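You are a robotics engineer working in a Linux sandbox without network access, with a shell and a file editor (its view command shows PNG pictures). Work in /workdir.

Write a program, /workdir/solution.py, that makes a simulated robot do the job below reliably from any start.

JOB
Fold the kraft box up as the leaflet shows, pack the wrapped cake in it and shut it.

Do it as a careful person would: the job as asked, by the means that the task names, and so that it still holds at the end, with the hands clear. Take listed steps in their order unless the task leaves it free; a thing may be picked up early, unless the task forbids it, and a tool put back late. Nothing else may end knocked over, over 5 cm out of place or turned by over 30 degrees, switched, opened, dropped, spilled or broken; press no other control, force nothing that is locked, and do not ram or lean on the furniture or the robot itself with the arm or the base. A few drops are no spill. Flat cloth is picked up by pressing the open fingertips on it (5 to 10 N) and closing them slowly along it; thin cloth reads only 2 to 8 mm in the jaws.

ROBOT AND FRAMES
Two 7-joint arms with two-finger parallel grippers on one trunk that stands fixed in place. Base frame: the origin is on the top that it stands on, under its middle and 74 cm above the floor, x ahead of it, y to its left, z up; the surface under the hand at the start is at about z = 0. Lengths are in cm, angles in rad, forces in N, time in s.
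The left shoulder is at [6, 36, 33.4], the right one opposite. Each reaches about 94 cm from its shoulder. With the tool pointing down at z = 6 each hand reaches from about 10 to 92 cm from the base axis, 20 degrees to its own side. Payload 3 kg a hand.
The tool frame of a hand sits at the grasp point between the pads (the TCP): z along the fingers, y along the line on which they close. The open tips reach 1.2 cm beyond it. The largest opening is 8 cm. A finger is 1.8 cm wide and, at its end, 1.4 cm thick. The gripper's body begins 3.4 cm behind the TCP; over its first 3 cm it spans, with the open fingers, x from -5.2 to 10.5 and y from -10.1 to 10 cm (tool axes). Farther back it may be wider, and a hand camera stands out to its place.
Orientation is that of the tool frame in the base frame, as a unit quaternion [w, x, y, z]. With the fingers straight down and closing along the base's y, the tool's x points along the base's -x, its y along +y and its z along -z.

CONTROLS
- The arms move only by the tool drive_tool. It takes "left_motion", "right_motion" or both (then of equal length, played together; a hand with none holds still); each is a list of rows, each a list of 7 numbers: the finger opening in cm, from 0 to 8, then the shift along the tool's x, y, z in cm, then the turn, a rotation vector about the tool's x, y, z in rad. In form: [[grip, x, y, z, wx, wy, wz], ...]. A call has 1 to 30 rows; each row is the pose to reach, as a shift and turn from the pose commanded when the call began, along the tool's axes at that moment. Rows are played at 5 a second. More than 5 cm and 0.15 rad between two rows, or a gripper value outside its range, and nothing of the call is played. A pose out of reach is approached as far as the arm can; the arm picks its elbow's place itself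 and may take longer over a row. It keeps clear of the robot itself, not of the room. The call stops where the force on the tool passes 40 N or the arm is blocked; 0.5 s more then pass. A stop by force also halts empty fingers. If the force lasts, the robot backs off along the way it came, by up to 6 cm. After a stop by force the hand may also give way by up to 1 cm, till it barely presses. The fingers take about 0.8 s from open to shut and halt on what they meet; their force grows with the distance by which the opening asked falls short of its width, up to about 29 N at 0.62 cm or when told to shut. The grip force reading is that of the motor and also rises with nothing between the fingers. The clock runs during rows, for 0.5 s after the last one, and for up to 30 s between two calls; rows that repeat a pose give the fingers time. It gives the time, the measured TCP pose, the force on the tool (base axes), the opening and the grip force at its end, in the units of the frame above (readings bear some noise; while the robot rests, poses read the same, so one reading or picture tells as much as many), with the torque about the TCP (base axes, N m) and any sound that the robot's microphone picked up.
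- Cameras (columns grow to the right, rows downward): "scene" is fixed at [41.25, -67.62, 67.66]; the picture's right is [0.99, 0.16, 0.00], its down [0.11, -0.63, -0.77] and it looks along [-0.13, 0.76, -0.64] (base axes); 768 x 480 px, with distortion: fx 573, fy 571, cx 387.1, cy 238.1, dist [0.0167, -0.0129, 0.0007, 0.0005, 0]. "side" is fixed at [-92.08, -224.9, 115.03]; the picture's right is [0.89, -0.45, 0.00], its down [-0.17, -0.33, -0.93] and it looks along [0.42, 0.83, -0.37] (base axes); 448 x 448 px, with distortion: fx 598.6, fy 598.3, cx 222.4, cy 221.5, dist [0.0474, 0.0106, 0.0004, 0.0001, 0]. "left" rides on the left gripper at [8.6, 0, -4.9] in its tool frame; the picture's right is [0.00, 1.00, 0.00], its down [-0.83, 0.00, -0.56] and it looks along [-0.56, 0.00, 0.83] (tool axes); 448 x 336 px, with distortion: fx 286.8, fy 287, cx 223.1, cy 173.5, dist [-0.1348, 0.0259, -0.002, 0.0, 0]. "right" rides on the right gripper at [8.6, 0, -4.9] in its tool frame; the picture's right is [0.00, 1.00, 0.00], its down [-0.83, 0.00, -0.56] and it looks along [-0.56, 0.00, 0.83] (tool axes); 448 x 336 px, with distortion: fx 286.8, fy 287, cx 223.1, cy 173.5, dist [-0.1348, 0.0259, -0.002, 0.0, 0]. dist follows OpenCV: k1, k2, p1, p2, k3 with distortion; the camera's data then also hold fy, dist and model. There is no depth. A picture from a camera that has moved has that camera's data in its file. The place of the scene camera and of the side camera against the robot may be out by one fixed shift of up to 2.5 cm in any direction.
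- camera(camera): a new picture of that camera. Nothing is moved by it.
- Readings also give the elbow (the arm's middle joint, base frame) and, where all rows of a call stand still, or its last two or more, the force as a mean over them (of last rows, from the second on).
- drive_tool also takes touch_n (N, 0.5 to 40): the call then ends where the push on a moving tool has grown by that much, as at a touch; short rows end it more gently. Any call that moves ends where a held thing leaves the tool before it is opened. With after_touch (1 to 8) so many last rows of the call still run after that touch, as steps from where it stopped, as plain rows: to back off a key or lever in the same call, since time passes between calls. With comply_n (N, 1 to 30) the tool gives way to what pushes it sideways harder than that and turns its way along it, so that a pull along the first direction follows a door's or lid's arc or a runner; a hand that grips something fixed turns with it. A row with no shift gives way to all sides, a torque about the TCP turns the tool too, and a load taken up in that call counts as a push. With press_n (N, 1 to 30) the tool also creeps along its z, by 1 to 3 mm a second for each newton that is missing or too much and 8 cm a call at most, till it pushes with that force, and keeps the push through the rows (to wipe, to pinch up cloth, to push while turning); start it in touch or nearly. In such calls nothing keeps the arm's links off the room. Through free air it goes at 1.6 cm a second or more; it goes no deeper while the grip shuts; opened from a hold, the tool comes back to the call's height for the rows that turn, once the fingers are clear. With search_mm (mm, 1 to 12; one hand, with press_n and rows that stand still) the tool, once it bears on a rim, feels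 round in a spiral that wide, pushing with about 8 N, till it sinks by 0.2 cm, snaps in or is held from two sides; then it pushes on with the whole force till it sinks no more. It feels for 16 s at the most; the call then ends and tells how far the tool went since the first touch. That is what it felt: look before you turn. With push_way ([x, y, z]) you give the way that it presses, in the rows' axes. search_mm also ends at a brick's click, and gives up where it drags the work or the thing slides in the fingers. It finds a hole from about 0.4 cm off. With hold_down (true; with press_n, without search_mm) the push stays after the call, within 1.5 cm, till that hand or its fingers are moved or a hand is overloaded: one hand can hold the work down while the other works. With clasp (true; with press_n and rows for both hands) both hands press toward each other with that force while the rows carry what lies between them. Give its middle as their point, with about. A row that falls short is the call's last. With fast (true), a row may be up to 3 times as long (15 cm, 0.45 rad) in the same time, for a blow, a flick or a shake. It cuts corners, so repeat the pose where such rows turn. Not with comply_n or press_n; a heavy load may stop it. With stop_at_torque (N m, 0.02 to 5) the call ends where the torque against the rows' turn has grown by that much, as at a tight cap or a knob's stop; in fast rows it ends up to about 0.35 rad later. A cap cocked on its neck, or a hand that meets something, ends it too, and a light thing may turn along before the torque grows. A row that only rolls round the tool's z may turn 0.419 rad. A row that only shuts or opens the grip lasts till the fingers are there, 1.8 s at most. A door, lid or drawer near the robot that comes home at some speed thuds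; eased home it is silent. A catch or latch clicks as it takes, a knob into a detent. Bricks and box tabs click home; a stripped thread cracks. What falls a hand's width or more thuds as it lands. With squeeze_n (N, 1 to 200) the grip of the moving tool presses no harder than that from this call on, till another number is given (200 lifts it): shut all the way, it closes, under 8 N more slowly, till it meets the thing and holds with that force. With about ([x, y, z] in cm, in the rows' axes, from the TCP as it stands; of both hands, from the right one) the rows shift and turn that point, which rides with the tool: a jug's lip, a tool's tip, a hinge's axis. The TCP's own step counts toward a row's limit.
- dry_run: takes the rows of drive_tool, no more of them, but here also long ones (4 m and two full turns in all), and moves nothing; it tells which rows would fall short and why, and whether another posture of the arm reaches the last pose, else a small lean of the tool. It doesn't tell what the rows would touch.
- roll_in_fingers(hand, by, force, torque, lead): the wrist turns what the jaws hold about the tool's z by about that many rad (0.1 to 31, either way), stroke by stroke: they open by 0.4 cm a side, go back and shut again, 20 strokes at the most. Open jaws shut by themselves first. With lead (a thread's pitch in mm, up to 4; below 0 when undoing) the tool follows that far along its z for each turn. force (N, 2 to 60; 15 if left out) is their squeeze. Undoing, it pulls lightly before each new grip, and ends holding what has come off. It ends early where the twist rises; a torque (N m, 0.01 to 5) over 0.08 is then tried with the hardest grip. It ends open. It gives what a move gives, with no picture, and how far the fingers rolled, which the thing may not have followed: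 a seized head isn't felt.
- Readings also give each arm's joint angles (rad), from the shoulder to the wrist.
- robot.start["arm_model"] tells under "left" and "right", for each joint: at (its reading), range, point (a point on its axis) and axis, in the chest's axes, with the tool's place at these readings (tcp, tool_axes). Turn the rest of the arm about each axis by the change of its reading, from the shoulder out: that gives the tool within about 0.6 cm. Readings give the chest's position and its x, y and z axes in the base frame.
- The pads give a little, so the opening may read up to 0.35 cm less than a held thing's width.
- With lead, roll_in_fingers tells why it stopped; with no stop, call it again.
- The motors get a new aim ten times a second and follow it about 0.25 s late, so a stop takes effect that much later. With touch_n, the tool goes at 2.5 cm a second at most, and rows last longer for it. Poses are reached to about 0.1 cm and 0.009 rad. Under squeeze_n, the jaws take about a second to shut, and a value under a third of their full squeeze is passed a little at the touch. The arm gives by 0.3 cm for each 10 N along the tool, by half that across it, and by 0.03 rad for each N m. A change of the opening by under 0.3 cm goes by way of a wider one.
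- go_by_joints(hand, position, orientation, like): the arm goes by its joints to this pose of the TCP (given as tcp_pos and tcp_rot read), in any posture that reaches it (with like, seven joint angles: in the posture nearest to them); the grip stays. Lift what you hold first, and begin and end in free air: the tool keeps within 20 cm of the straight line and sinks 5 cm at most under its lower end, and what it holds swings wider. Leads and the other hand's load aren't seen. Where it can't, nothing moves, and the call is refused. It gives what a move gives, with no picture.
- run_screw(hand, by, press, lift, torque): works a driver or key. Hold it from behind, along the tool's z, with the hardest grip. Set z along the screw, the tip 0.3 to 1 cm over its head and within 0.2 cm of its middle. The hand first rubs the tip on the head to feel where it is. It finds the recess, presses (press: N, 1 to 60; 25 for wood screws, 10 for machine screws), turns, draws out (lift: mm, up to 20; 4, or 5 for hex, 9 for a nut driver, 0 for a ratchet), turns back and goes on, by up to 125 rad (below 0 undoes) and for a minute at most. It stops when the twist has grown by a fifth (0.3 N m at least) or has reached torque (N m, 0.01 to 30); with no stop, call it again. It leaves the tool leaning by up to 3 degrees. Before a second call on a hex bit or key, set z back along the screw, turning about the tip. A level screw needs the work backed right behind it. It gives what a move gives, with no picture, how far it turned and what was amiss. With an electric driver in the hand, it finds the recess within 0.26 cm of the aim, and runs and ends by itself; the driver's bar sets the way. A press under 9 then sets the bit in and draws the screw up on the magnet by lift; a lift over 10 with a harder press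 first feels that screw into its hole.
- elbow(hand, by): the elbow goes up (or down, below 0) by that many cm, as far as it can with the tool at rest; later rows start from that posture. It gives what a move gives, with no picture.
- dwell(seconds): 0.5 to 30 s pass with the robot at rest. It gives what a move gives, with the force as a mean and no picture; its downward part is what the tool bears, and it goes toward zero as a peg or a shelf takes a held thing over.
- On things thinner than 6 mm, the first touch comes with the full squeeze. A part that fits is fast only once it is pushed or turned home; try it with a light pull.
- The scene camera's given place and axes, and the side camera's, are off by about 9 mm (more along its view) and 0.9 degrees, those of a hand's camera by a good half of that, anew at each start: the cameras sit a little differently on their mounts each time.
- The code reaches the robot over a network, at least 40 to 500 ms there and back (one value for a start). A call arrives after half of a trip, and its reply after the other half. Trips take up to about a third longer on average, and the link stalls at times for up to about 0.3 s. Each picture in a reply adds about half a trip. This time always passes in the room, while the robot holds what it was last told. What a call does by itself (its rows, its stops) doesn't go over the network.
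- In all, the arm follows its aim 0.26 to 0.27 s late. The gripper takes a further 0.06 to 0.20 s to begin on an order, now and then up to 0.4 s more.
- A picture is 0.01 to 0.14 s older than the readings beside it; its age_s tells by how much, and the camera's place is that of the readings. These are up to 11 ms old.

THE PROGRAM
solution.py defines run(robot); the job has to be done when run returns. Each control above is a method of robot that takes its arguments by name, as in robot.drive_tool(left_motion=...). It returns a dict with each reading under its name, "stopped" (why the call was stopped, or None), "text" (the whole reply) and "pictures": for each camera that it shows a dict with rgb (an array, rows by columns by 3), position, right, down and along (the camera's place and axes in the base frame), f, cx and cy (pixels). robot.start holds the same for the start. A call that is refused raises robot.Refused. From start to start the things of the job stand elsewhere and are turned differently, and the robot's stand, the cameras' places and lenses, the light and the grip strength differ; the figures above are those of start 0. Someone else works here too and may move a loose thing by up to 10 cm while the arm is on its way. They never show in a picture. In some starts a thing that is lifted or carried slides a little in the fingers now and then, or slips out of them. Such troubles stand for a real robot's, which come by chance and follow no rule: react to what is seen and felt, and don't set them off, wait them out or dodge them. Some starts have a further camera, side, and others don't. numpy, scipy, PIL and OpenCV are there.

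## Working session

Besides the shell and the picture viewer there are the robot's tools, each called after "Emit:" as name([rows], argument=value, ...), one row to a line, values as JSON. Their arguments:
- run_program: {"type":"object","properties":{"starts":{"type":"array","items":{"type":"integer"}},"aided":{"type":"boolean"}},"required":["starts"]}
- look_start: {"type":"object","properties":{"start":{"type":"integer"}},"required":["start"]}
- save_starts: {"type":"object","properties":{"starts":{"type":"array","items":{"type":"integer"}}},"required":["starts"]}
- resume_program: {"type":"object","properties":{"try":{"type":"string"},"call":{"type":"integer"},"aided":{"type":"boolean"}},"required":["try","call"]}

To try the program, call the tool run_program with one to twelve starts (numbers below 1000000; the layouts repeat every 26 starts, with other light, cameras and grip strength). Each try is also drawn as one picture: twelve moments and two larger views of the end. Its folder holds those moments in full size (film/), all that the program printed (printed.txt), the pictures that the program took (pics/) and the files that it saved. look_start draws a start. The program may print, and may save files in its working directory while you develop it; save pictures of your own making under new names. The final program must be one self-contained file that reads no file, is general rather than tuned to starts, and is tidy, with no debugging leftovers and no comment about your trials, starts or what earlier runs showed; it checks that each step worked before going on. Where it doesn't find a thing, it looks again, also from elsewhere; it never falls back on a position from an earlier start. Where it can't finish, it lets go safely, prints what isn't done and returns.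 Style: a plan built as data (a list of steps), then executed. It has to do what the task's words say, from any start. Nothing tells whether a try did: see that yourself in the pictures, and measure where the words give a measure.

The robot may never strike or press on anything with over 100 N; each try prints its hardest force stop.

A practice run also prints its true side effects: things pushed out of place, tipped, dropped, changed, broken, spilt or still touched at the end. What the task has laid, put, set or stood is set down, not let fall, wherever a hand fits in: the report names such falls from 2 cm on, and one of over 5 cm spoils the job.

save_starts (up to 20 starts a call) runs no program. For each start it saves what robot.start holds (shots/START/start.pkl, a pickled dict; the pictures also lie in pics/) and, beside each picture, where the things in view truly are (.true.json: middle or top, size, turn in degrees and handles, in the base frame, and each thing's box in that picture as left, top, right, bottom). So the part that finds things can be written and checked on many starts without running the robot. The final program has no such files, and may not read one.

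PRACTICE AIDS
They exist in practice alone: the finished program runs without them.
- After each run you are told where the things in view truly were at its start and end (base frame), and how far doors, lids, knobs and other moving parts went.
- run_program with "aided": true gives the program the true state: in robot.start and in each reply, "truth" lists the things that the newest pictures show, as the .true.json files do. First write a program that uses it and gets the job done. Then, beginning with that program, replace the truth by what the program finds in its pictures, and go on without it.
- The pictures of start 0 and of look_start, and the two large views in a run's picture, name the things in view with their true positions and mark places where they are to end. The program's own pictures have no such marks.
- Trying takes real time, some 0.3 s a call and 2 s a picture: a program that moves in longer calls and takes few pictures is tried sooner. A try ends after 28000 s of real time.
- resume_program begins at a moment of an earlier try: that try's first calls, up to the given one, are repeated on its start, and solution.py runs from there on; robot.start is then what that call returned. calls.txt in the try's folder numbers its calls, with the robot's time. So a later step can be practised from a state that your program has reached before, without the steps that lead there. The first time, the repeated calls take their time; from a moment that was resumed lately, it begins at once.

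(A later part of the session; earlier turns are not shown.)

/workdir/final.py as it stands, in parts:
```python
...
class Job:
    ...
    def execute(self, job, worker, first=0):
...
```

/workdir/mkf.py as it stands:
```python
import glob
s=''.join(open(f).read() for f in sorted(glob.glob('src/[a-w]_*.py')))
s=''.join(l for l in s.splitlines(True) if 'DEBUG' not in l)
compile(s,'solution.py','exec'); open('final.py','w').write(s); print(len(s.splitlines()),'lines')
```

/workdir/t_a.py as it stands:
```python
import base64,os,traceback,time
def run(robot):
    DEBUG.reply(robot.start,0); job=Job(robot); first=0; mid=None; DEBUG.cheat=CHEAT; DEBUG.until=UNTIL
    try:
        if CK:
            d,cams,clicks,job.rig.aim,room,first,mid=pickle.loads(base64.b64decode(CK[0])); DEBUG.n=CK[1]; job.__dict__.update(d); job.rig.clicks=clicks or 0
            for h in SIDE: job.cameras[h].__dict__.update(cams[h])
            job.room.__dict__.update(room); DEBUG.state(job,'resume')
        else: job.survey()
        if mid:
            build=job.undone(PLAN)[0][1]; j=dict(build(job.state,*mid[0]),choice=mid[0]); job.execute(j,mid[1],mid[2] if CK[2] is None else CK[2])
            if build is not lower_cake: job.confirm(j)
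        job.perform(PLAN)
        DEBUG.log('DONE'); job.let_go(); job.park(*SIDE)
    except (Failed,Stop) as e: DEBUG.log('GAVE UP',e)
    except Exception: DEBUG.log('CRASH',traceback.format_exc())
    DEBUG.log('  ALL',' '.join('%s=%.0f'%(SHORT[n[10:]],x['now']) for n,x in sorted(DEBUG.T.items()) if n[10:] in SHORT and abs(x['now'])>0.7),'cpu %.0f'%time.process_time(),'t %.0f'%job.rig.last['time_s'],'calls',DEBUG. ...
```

View /workdir/runs/080_start229/film.png

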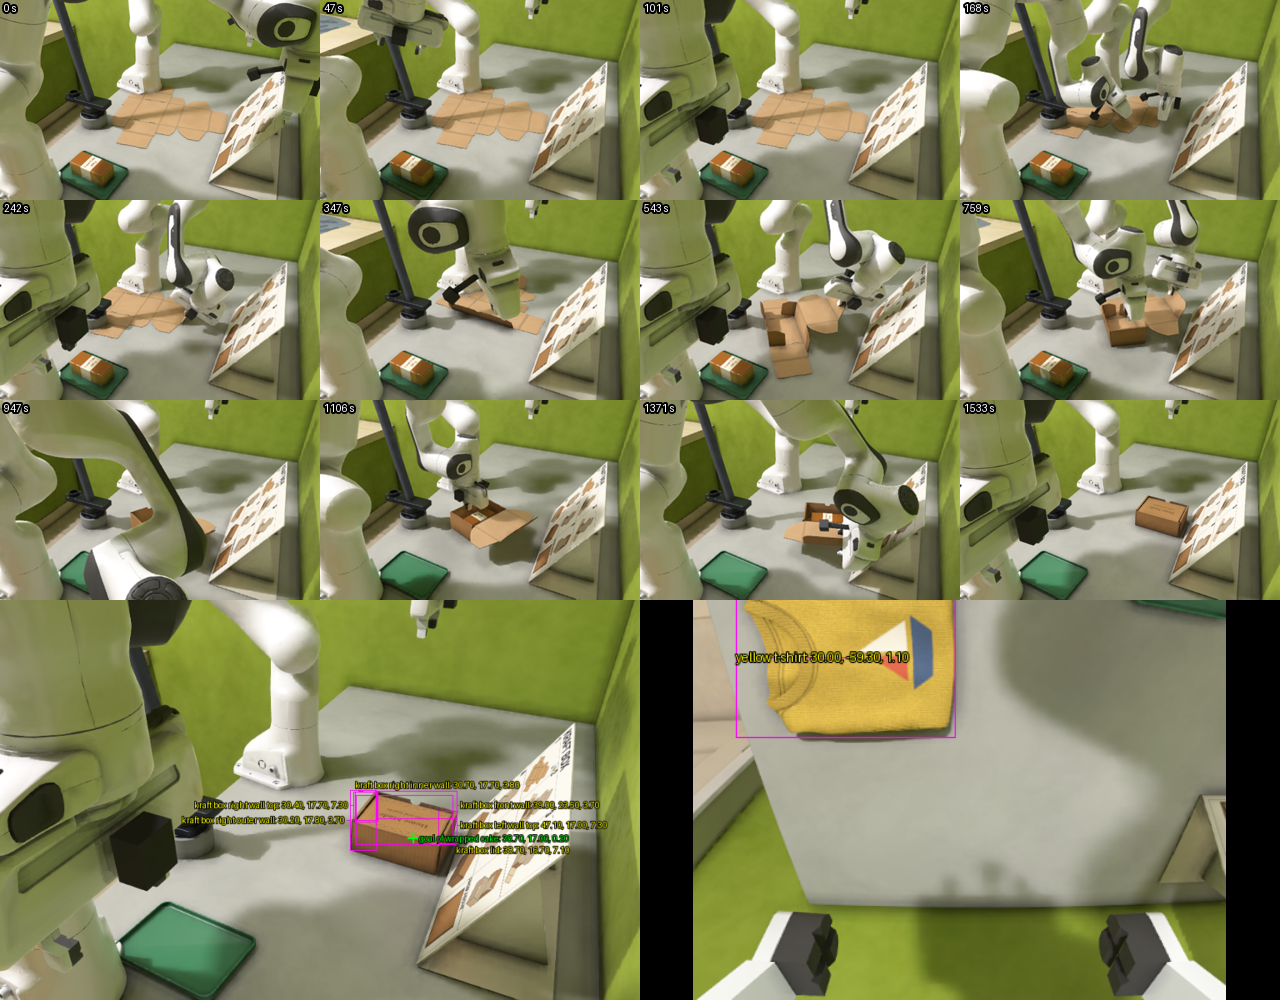

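```bash
cd /workdir && python3 mkf.py && cp final.py solution.py && wc -l solution.py && grep -c DEBUG solution.py; grep -n -i -E "first=0|trial|start [0-9]|run [0-9]|earlier|open\(|pickle|truth|savez|imwrite" solution.py | head -30; python3 -m pyflakes solution.py 2>&1 | head; python3 -c "import solution; print('ok')"
```

```text
2159 lines
2159 solution.py
0
1583:    def look(self, hands, points, distances=(28, 36), earlier=()):
1594:                novel = min([norm(rotvec(view.axes.T @ R[i] @ LENS)) for view in earlier], default=0)
1605:            return self.look(hands, points, [distance + 14 for distance in distances], earlier)
1625:                    earlier = [seen[centre]] if centre in seen else []
1627:                        seen[centre] = self.look([hand], patch + centre, (34, 42, 52, 65), earlier)
1985:    def execute(self, job, worker, first=0):
python3.13: No module named pyflakes
ok
```

```bash
cd /workdir && sed -n 1930,2159p solution.py; cat mkf.py; grep -n "first" src/g_run.py src/x_dev.py t_a.py
```

```text
        return self.state.get('cake')

    def check_cake(self, hand):
        """Make sure that the packed cake has not slid aside."""
        self.state['cake'] = 0
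        self.note_cake(self.place + np.pi / 2 * UP)
        with suppress(Blocked):
            self.spot_cake(self.look([hand], placed(self.cake, ring(3, 6, 5)), (26, 34, 45)), self.cake)
        if not self.judge_cake():
            raise Failed('the cake has slid in the box')

    def pack(self, build, choices):
        """Bring the box and the cake into the reach of one hand, put the cake in, and see how it lies."""
        def best(hands, card, slanted=False):
            return best_grip(self.room.without_cake(), card, self.cake, hands, slanted)

        if not self.held:
            self.find_cake()
            if self.judge_cake():
                return
        takers = [hand for hand in SIDE if best([hand], NO_CARD)[0] > 1] or [best(SIDE, NO_CARD, True)[1]]
        job, hand = self.arrange(build, choices, takers)
        self.find_cake()
        if best([hand], self.card())[0] < 1 and not self.in_box(self.cake):
            self.shift_cake(hand)
            if best([hand], self.card())[0] < 1 < best([OTHER[hand]], NO_CARD)[0]:
                return
        self.pick_cake(*best([hand], self.card()))
        self.execute(job, hand)
        self.find_box()
        self.note_cake(self.place + np.pi / 2 * UP)
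        self.find_cake()
        self.judge_cake()

    # ---- folds

    def crease(self, build, choices):
        """Make one fold, and see that it has taken."""
        job, worker = self.arrange(build, choices)
        if self.held and self.state.get('back', 0) > 30 and all(self.state.get(('outer', s), 0) < 80 for s in BOTH):
            along = yawed(self.anchor[2]) @ EV
            self.anchor = self.anchor + along * ((self.place - self.anchor) @ along)
        if build is shut_lid and self.state['back'] + self.state['lid'] < 45:
            self.check_cake(worker)
        self.execute(job, worker)
        self.confirm(job)

    def confirm(self, job):
        if self.held:
            self.check_grip(self.held[0], 'the flap')
        outcomes = [job['after'], {}, *(mishap for mishap in job['mishaps'] if mishap != job['after'])]
        if self.find_box(outcomes, trust=job['trust']) != job['after']:
            raise Failed('the fold has not taken')
        self.mishaps = ()

    def execute(self, job, worker, first=0):
        self.attempt, self.slip = (worker, job['choice']), 0
        hands = {'work': worker, 'hold': OTHER[worker]}
        for k, (kind, paths, options) in list(enumerate(job['moves']))[first:]:
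            if kind == 'enter':
                (role, (way,)), = paths.items()
                self.approach(hands[role], way)
            else:
                if 'work' in paths:
                    self.mishaps = job['mishaps']
                places = {'work': self.place, 'hold': self.anchor if self.held else self.place}
                slips = {'work': 0, 'hold': self.slip}
                self.act(kind, {hands[role]: [backed(self.world(way, places[role]), slips[role]) for way in path]
                                for role, path in paths.items()}, **options)

    def act(self, kind, paths, seconds=0, force=0, step=4.0):
        hand, path = next(iter(paths.items()), (None, None))
        if kind == 'travel':
            self.travel(hand, path[0])
        elif kind == 'park':
            self.park(hand)
        elif kind == 'go':
            self.rig.go(paths, step=step)
        elif kind == 'feel':
            self.rig.go(paths, step=step, touch_n=force)
        elif kind == 'check':
            self.check_grip(hand, 'the ear')
        elif kind == 'settle':
            for way in path:
                self.rig.settle(hand, way)
        elif kind == 'catch':
            self.catch(hand, path[0], force)
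        elif kind == 'draw':
            self.draw(hand, path)
        elif kind == 'press':
            self.press(hand, path[0], force)
        elif kind == 'bear':
            self.bear(hand, force, False)
        elif kind == 'lift':
            self.rig.go({hand: [shifted(self.rig.aim[hand], 2.5 * UP)] * 2})
            self.rig.resync(hand)
        elif kind == 'pinch':
            self.rig.go({hand: [shifted(path[0], 0, self.rig.aim[hand][2])]}, step=1)
            self.rig.go(paths, squeeze_n=force)
            self.check_grip(hand, 'the ear')
        elif kind == 'touch':
            self.rig.play(paths, step=0.25, touch_n=force)
        elif kind == 'set down':
            self.set_down(hand, path[0])
        elif kind == 'click':
            self.click(hand, path[0])
        elif kind == 'wait':
            self.rig.call('dwell', seconds=seconds)

    def catch(self, hand, way, force):
        """Feel along the table for the card's edge and push on it; the waypoint is where that should end."""
        ahead, push = unit((way[0] - self.rig.aim[hand][0]) * [1, 1, 0]), 0
        while push < force - 1.5:
            if push < 2.5:
                self.rig.resync(hand)
                goal = shifted(way, ((self.rig.aim[hand][0] - way[0]) @ ahead + 0.3) * ahead)
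            else:
                goal = shifted(goal, (force - push) / 20 * ahead)
            if (goal[0] - way[0]) @ ahead > 0.8 or self.rig.reading(hand, 'contact_force')[2] > 6:
                raise Failed("the card's edge was not felt")
            self.rig.go({hand: [goal] * 4})
            push = -self.rig.reading(hand, 'contact_force') @ ahead
        self.place = self.place + goal[0] - way[0]

    def draw(self, hand, path):
        """Lift the lid by its flap; if the card goes slack, the flap has slid in the fingers, so draw them back."""
        self.rig.go({hand: path + path[-1:] * 3}, step=2.5)
        out = unit(path[-1][0] - placed(self.place, HALF_V * EV[None])[0])
        while self.rig.reading(hand, 'contact_force') @ out > 0.2 and self.slip < 2:
            self.check_grip(hand, 'the flap')
            self.rig.go({hand: [backed(self.rig.aim[hand], 0.5)] * 3})
            self.slip += 0.5

    def click(self, hand, way):
        """Squeeze a side wall together, ease the grip, and push the wall down with the palm till both tabs click.

        The ears under the wall give way only if the back wall can right itself, so the other hand yields to the lid."""
        other = OTHER[hand]
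        for opening in (0.7, 0.66, 0.74, 0.68):
            self.rig.go({hand: [way] * 4}, squeeze_n=200)
            self.check_grip(hand, 'the side wall', 0.4)
            self.rig.go({hand: [shifted(way, 0, opening)] * 7})
            self.rig.play({hand: [shifted(way, -1.5 * UP, opening)]}, step=0.15, touch_n=14)
            if self.rig.clicks < 2:
                self.bear(hand, 22, False)
            for _ in range(3):
                pull = self.rig.reading(other, 'contact_force') * [1, 1, 0]
                if self.rig.clicks < 2 and norm(pull) > 1.5:
                    self.rig.go({other: [shifted(self.rig.aim[other], 0.25 * unit(pull))] * 4})
            self.rig.go({hand: [shifted(self.rig.aim[hand], 1.0 * UP)] * 2})
            self.rig.resync(hand)
            if self.rig.clicks >= 2:
                self.rig.clicks = 0
                return
        raise Failed('the tabs did not click')

    def withdraw(self, hand):
        """Loosen the fingers and draw a hand off the card: backward, and upward where that is not enough."""
        card = self.card(*self.mishaps)
        for lift in (0, 6, 0, 6):
            self.rig.resync(hand)
            way = shifted(self.rig.measured(hand), 0.5 * UP)
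            if way[0][2] > 7.5 and card.query(way[0])[0] > 4.5:
                return
            loose = shifted(way, 0, np.clip(way[2] + 1.2, 2.5, 8))
            self.rig.play({hand: [way, loose, loose, loose, backed(shifted(loose, lift * UP), 6 - lift)]},
                          squeeze_n=200)

    def let_go(self):
        """Put down or let go of whatever is held, and draw the hands back."""
        if self.carrying:
            self.rig.call('dwell', seconds=1)
            p, _, opening = self.rig.measured(self.carrying[0])
            if opening > 4:
                self.put_cake(self.cake)
            else:
                self.note_cake(vec(*p[:2], 0))
            self.carrying = None
        for hand in self.free_hands():
            self.withdraw(hand)
        self.release()

    def undone(self, plan):
        """The plan from its first step that is still to be done."""
        return list(dropwhile(lambda step: not variants(step[1], self.state, *step[2:]), plan))

    def perform(self, plan):
        """Do the first step that is due, till none is; where one fails, let go, look, and try it another way."""
        trouble = None
        for _ in range(ROUNDS):
            try:
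                if trouble:
                    self.let_go()
                    self.find_box([{}, *self.mishaps])
                trouble, self.attempt, self.mishaps = None, None, ()
                if not (steps := self.undone(plan)):
                    return
                _, build, *choices = steps[0]
                (self.pack if build is lower_cake else self.crease)(build, choices)
            except Failed as failure:
                trouble = failure
                self.shunned.append(self.attempt)
        raise trouble or Failed('the folds do not stay')


ROUNDS = 34
TUCK_HOLDS = PINCHES['tuck']
PLAN = [
    ('lift the tuck flap and the front wall', lift_flap, ('tuck', 'front'), (0, 0.5, -0.5, 1, -1), BOTH, STAYS,
     (True, False)),
    ('raise the front and back walls', raise_walls, TUCK_HOLDS, (-3.5, 3.5), BOTH),
    ('turn the four ears in', turn_ear, TUCK_HOLDS, ('front', 'back'), BOTH, BOTH),
    ('roll the side walls over the ears', roll_side, TUCK_HOLDS, BOTH, BOTH),
    ('pack the cake', lower_cake, BOTH),
    ("fold the lid's wings", fold_wing, TUCK_HOLDS, BOTH, BOTH),
    ('shut the lid', shut_lid, BOTH)]


def run(robot):
    job = Job(robot)
    try:
        job.survey()
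        job.perform(PLAN)
    except Failed as trouble:
        print(f'Stopped, as {trouble}. Not done: {"; ".join(step[0] for step in job.undone(PLAN))}.')
    for last in (job.let_go, partial(job.park, *SIDE)):
        try:
            last()
        except Failed as trouble:
            print(f'A hand is not drawn back, as {trouble}.')
import glob
s=''.join(open(f).read() for f in sorted(glob.glob('src/[a-w]_*.py')))
s=''.join(l for l in s.splitlines(True) if 'DEBUG' not in l)
compile(s,'solution.py','exec'); open('final.py','w').write(s); print(len(s.splitlines()),'lines')
src/g_run.py:79:        """Take hands out of the way; if the second hems the first in, it goes first."""
src/g_run.py:174:        """Look at the box until its model fits, and give that of the outcomes which it shows; the first is expected."""
src/g_run.py:300:        """Press on the flat blank, or pinch a flap: softly at first, then set it upright and squeeze."""
src/g_run.py:303:        first = press_way(*grasp) if grasp in PRESSES else pinch_path(self.state, grasp)[0]
src/g_run.py:304:        self.approach(hand, backed(first, 7, wide))
src/g_run.py:307:            return self.press(hand, self.world(first), 7, stay=False)
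src/g_run.py:308:        first, *path = map(self.world, pinch_path(self.state, grasp))
src/g_run.py:309:        self.rig.go({hand: [shifted(first, 0, wide)]}, touch_n=12)
src/g_run.py:310:        self.rig.go({hand: [first]}, squeeze_n=4)
src/g_run.py:523:    def execute(self, job, worker, first=0):
src/g_run.py:526:        for k, (kind, paths, options) in list(enumerate(job['moves']))[first:]:
src/g_run.py:661:        """The plan from its first step that is still to be done."""
src/g_run.py:665:        """Do the first step that is due, till none is; where one fails, let go, look, and try it another way."""
t_a.py:3:    DEBUG.reply(robot.start,0); job=Job(robot); first=0; mid=None; DEBUG.cheat=CHEAT; DEBUG.until=UNTIL
t_a.py:6:            d,cams,clicks,job.rig.aim,room,first,mid=pickle.loads(base64.b64decode(CK[0])); DEBUG.n=CK[1]; job.__dict__.update(d); job.rig.clicks=clicks or 0
```

```bash
cd /workdir && cat > mkf.py <<'EOF'
import glob
s=''.join(open(f).read() for f in sorted(glob.glob('src/[a-w]_*.py')))
s=''.join(l for l in s.splitlines(True) if 'DEBUG' not in l)
for a,b in (("def execute(self, job, worker, first=0):","def execute(self, job, worker):"),
            ("for k, (kind, paths, options) in list(enumerate(job['moves']))[first:]:","for kind, paths, options in job['moves']:")):
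    assert s.count(a)==1,a
    s=s.replace(a,b)
compile(s,'solution.py','exec'); open('final.py','w').write(s); print(len(s.splitlines()),'lines')
EOF
python3 mkf.py && cp final.py solution.py && cat > /tmp/unused.py <<'EOF'
import ast,re,builtins,symtable
src=open('/workdir/solution.py').read(); t=ast.parse(src)
names=set()
for n in ast.walk(t):
    if isinstance(n,(ast.FunctionDef,ast.ClassDef)): names.add(n.name)
for n in t.body:
    if isinstance(n,ast.Assign):
        for x in ast.walk(n):
            if isinstance(x,ast.Name) and isinstance(x.ctx,ast.Store): names.add(x.id)
    if isinstance(n,(ast.Import,ast.ImportFrom)):
        for a in n.names: names.add(a.asname or a.name)
print('once:',[n for n in names if len(re.findall(r'\b'+re.escape(n)+r'\b',src))<2])
top=symtable.symtable(src,'s','exec'); glob={s.get_name() for s in top.get_symbols() if s.is_assigned() or s.is_imported() or s.is_namespace()}
def walk(tb):
    for s in tb.get_symbols():
        if s.is_global() and s.get_name() not in glob and not hasattr(builtins,s.get_name()): print('undefined',tb.get_name(),s.get_name())
    for c in tb.get_children(): walk(c)
walk(top)
for f in ast.walk(t):
    if isinstance(f,ast.FunctionDef):
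        st={x.id for x in ast.walk(f) if isinstance(x,ast.Name) and isinstance(x.ctx,ast.Store)}|{a.arg for a in f.args.args}
        ld={x.id for x in ast.walk(f) if isinstance(x,ast.Name) and isinstance(x.ctx,ast.Load)}
        u=[n for n in st-ld if not n.startswith('_') and n!='self']
        if u: print('unused',f.name,u)
EOF
python3 /tmp/unused.py; grep -n "#" solution.py | cut -c1-150 | head -70; sed -n 1,30p solution.py
```

```text
2159 lines
once: ['optimize']
unused outline_errors ['view']
32:# ---------------------------------------------------------------- geometry
116:# ---------------------------------------------------------------- the card
117:# Box frame: the middle of the base, u to the right, v toward the lid, z up.
179:# ---------------------------------------------------------------- the arms
312:# ---------------------------------------------------------------- the folds, as data
313:# A fold is a list of moves in the box frame. A move is (kind, paths, options); paths gives each of the
314:# roles 'work' and 'hold' its waypoints (position, axes, opening).
318:SLACK = 52  # a tuck flap that rests at less than this angle is creased again
325:# Ways to hold the blank down beside the working hand: turn, lean, side of the camera, sideways shift.
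499:    # A lid that has been bent the wrong way needs a sharper crease beside it.
596:    # An ear that has sprung out keeps the wall down.
665:    # The lid has to lean on the back finger before its flap is bent, or the box slides.
700:# ---------------------------------------------------------------- where and how to work
1088:# ---------------------------------------------------------------- driving the robot
1185:# ---------------------------------------------------------------- where to look from
1228:# ---------------------------------------------------------------- finding things in pictures
1493:# ---------------------------------------------------------------- doing the job
1501:        self.place = self.anchor = None  # where the box was seen, and where the hand that holds it takes it to be
1502:        self.cake = None  # where the cake was seen
1503:        self.held = self.carrying = None  # (hand, grasp) on the box, and (hand, grip) on the cake
1504:        self.slip = 0  # how far the held flap has slid out of the fingers
1505:        self.attempt, self.mishaps, self.shunned = None, (), []  # what is being tried, how it may end, what has failed
1534:    # ---- free moves
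1575:    # ---- looking
1761:    # ---- holding and sliding the box
1824:            if 'cake' in self.state:  # more slowly, or the cake slides about
1862:    # ---- the cake
1964:    # ---- folds
import re
from contextlib import suppress
from functools import partial
from itertools import dropwhile, groupby, product

import cv2
import numpy as np
from scipy import ndimage, optimize, sparse
from scipy.linalg import block_diag
from scipy.sparse.csgraph import dijkstra
from scipy.spatial import cKDTree
from scipy.spatial.transform import Rotation

rad, norm = np.radians, np.linalg.norm
EU, EV, UP = np.eye(3)
SIDE = {'left': 1, 'right': -1}
OTHER = {'left': 'right', 'right': 'left'}


class Failed(Exception):
    """A step did not do what it should."""


class Blocked(Failed):
    """There is no room for a move."""


class Refused(Failed):
    """The robot did not take a call."""
```

```bash
cd /workdir && grep -n "outline_errors" -A6 src/f_see.py | head -60; grep -rn "optimize" src/*.py vb.py t_a.py
```

```text
142:def outline_errors(view, image, pixels, ends, reach):
143-    """The points on a shape's outline, their outward normals, and how far out the picture's edge lies, if any."""
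144-    outlines = np.split(pixels, ends)
145-    normals = unit(np.concatenate([np.roll(o, -1, 0) - o for o in outlines])) @ [[0, 1], [-1, 0]]
146-    mask = filled(outlines)
147-    side = sample(mask, pixels - 2.5 * normals, 0) - sample(mask, pixels + 2.5 * normals, 0)
148-    chosen = np.flatnonzero((abs(side) > 0.5) & np.isfinite(sample(image, pixels)))
--
178:            chosen, normals, found = outline_errors(views[k], images[k], pixels, ends, reach)
179-            slopes.append(np.array([((moved[k] - pixels)[chosen] * normals).sum(1) for moved in nudged]).T / 0.01)
180-            errors.append(found)
181-        slopes, errors = np.concatenate(slopes), np.concatenate(errors)
182-        J, e, step = slopes[np.isfinite(errors)], errors[np.isfinite(errors)], np.zeros(len(x))
183-        for _ in range(5):
184-            trust = 0.1 / (1 + ((e - J @ step) / (0.3 * reach)) ** 2) ** 2 / max(1, reach / 7) ** 2
src/a_geo.py:8:from scipy import ndimage, optimize, sparse
```

```bash
cd /workdir && cp -r src src_old23 && sed -i 's/def outline_errors(view, image/def outline_errors(image/; s/outline_errors(views\[k\], images\[k\]/outline_errors(images[k]/' src/f_see.py && sed -i 's/from scipy import ndimage, optimize, sparse/from scipy import ndimage, sparse/' src/a_geo.py && grep -rn "outline_errors" src | cut -c1-160 && python3 mkf.py && cp final.py solution.py && python3 /tmp/unused.py
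```

```text
src/f_see.py:142:def outline_errors(image, pixels, ends, reach):
src/f_see.py:178:            chosen, normals, found = outline_errors(images[k], pixels, ends, reach)
2159 lines
once: []
```

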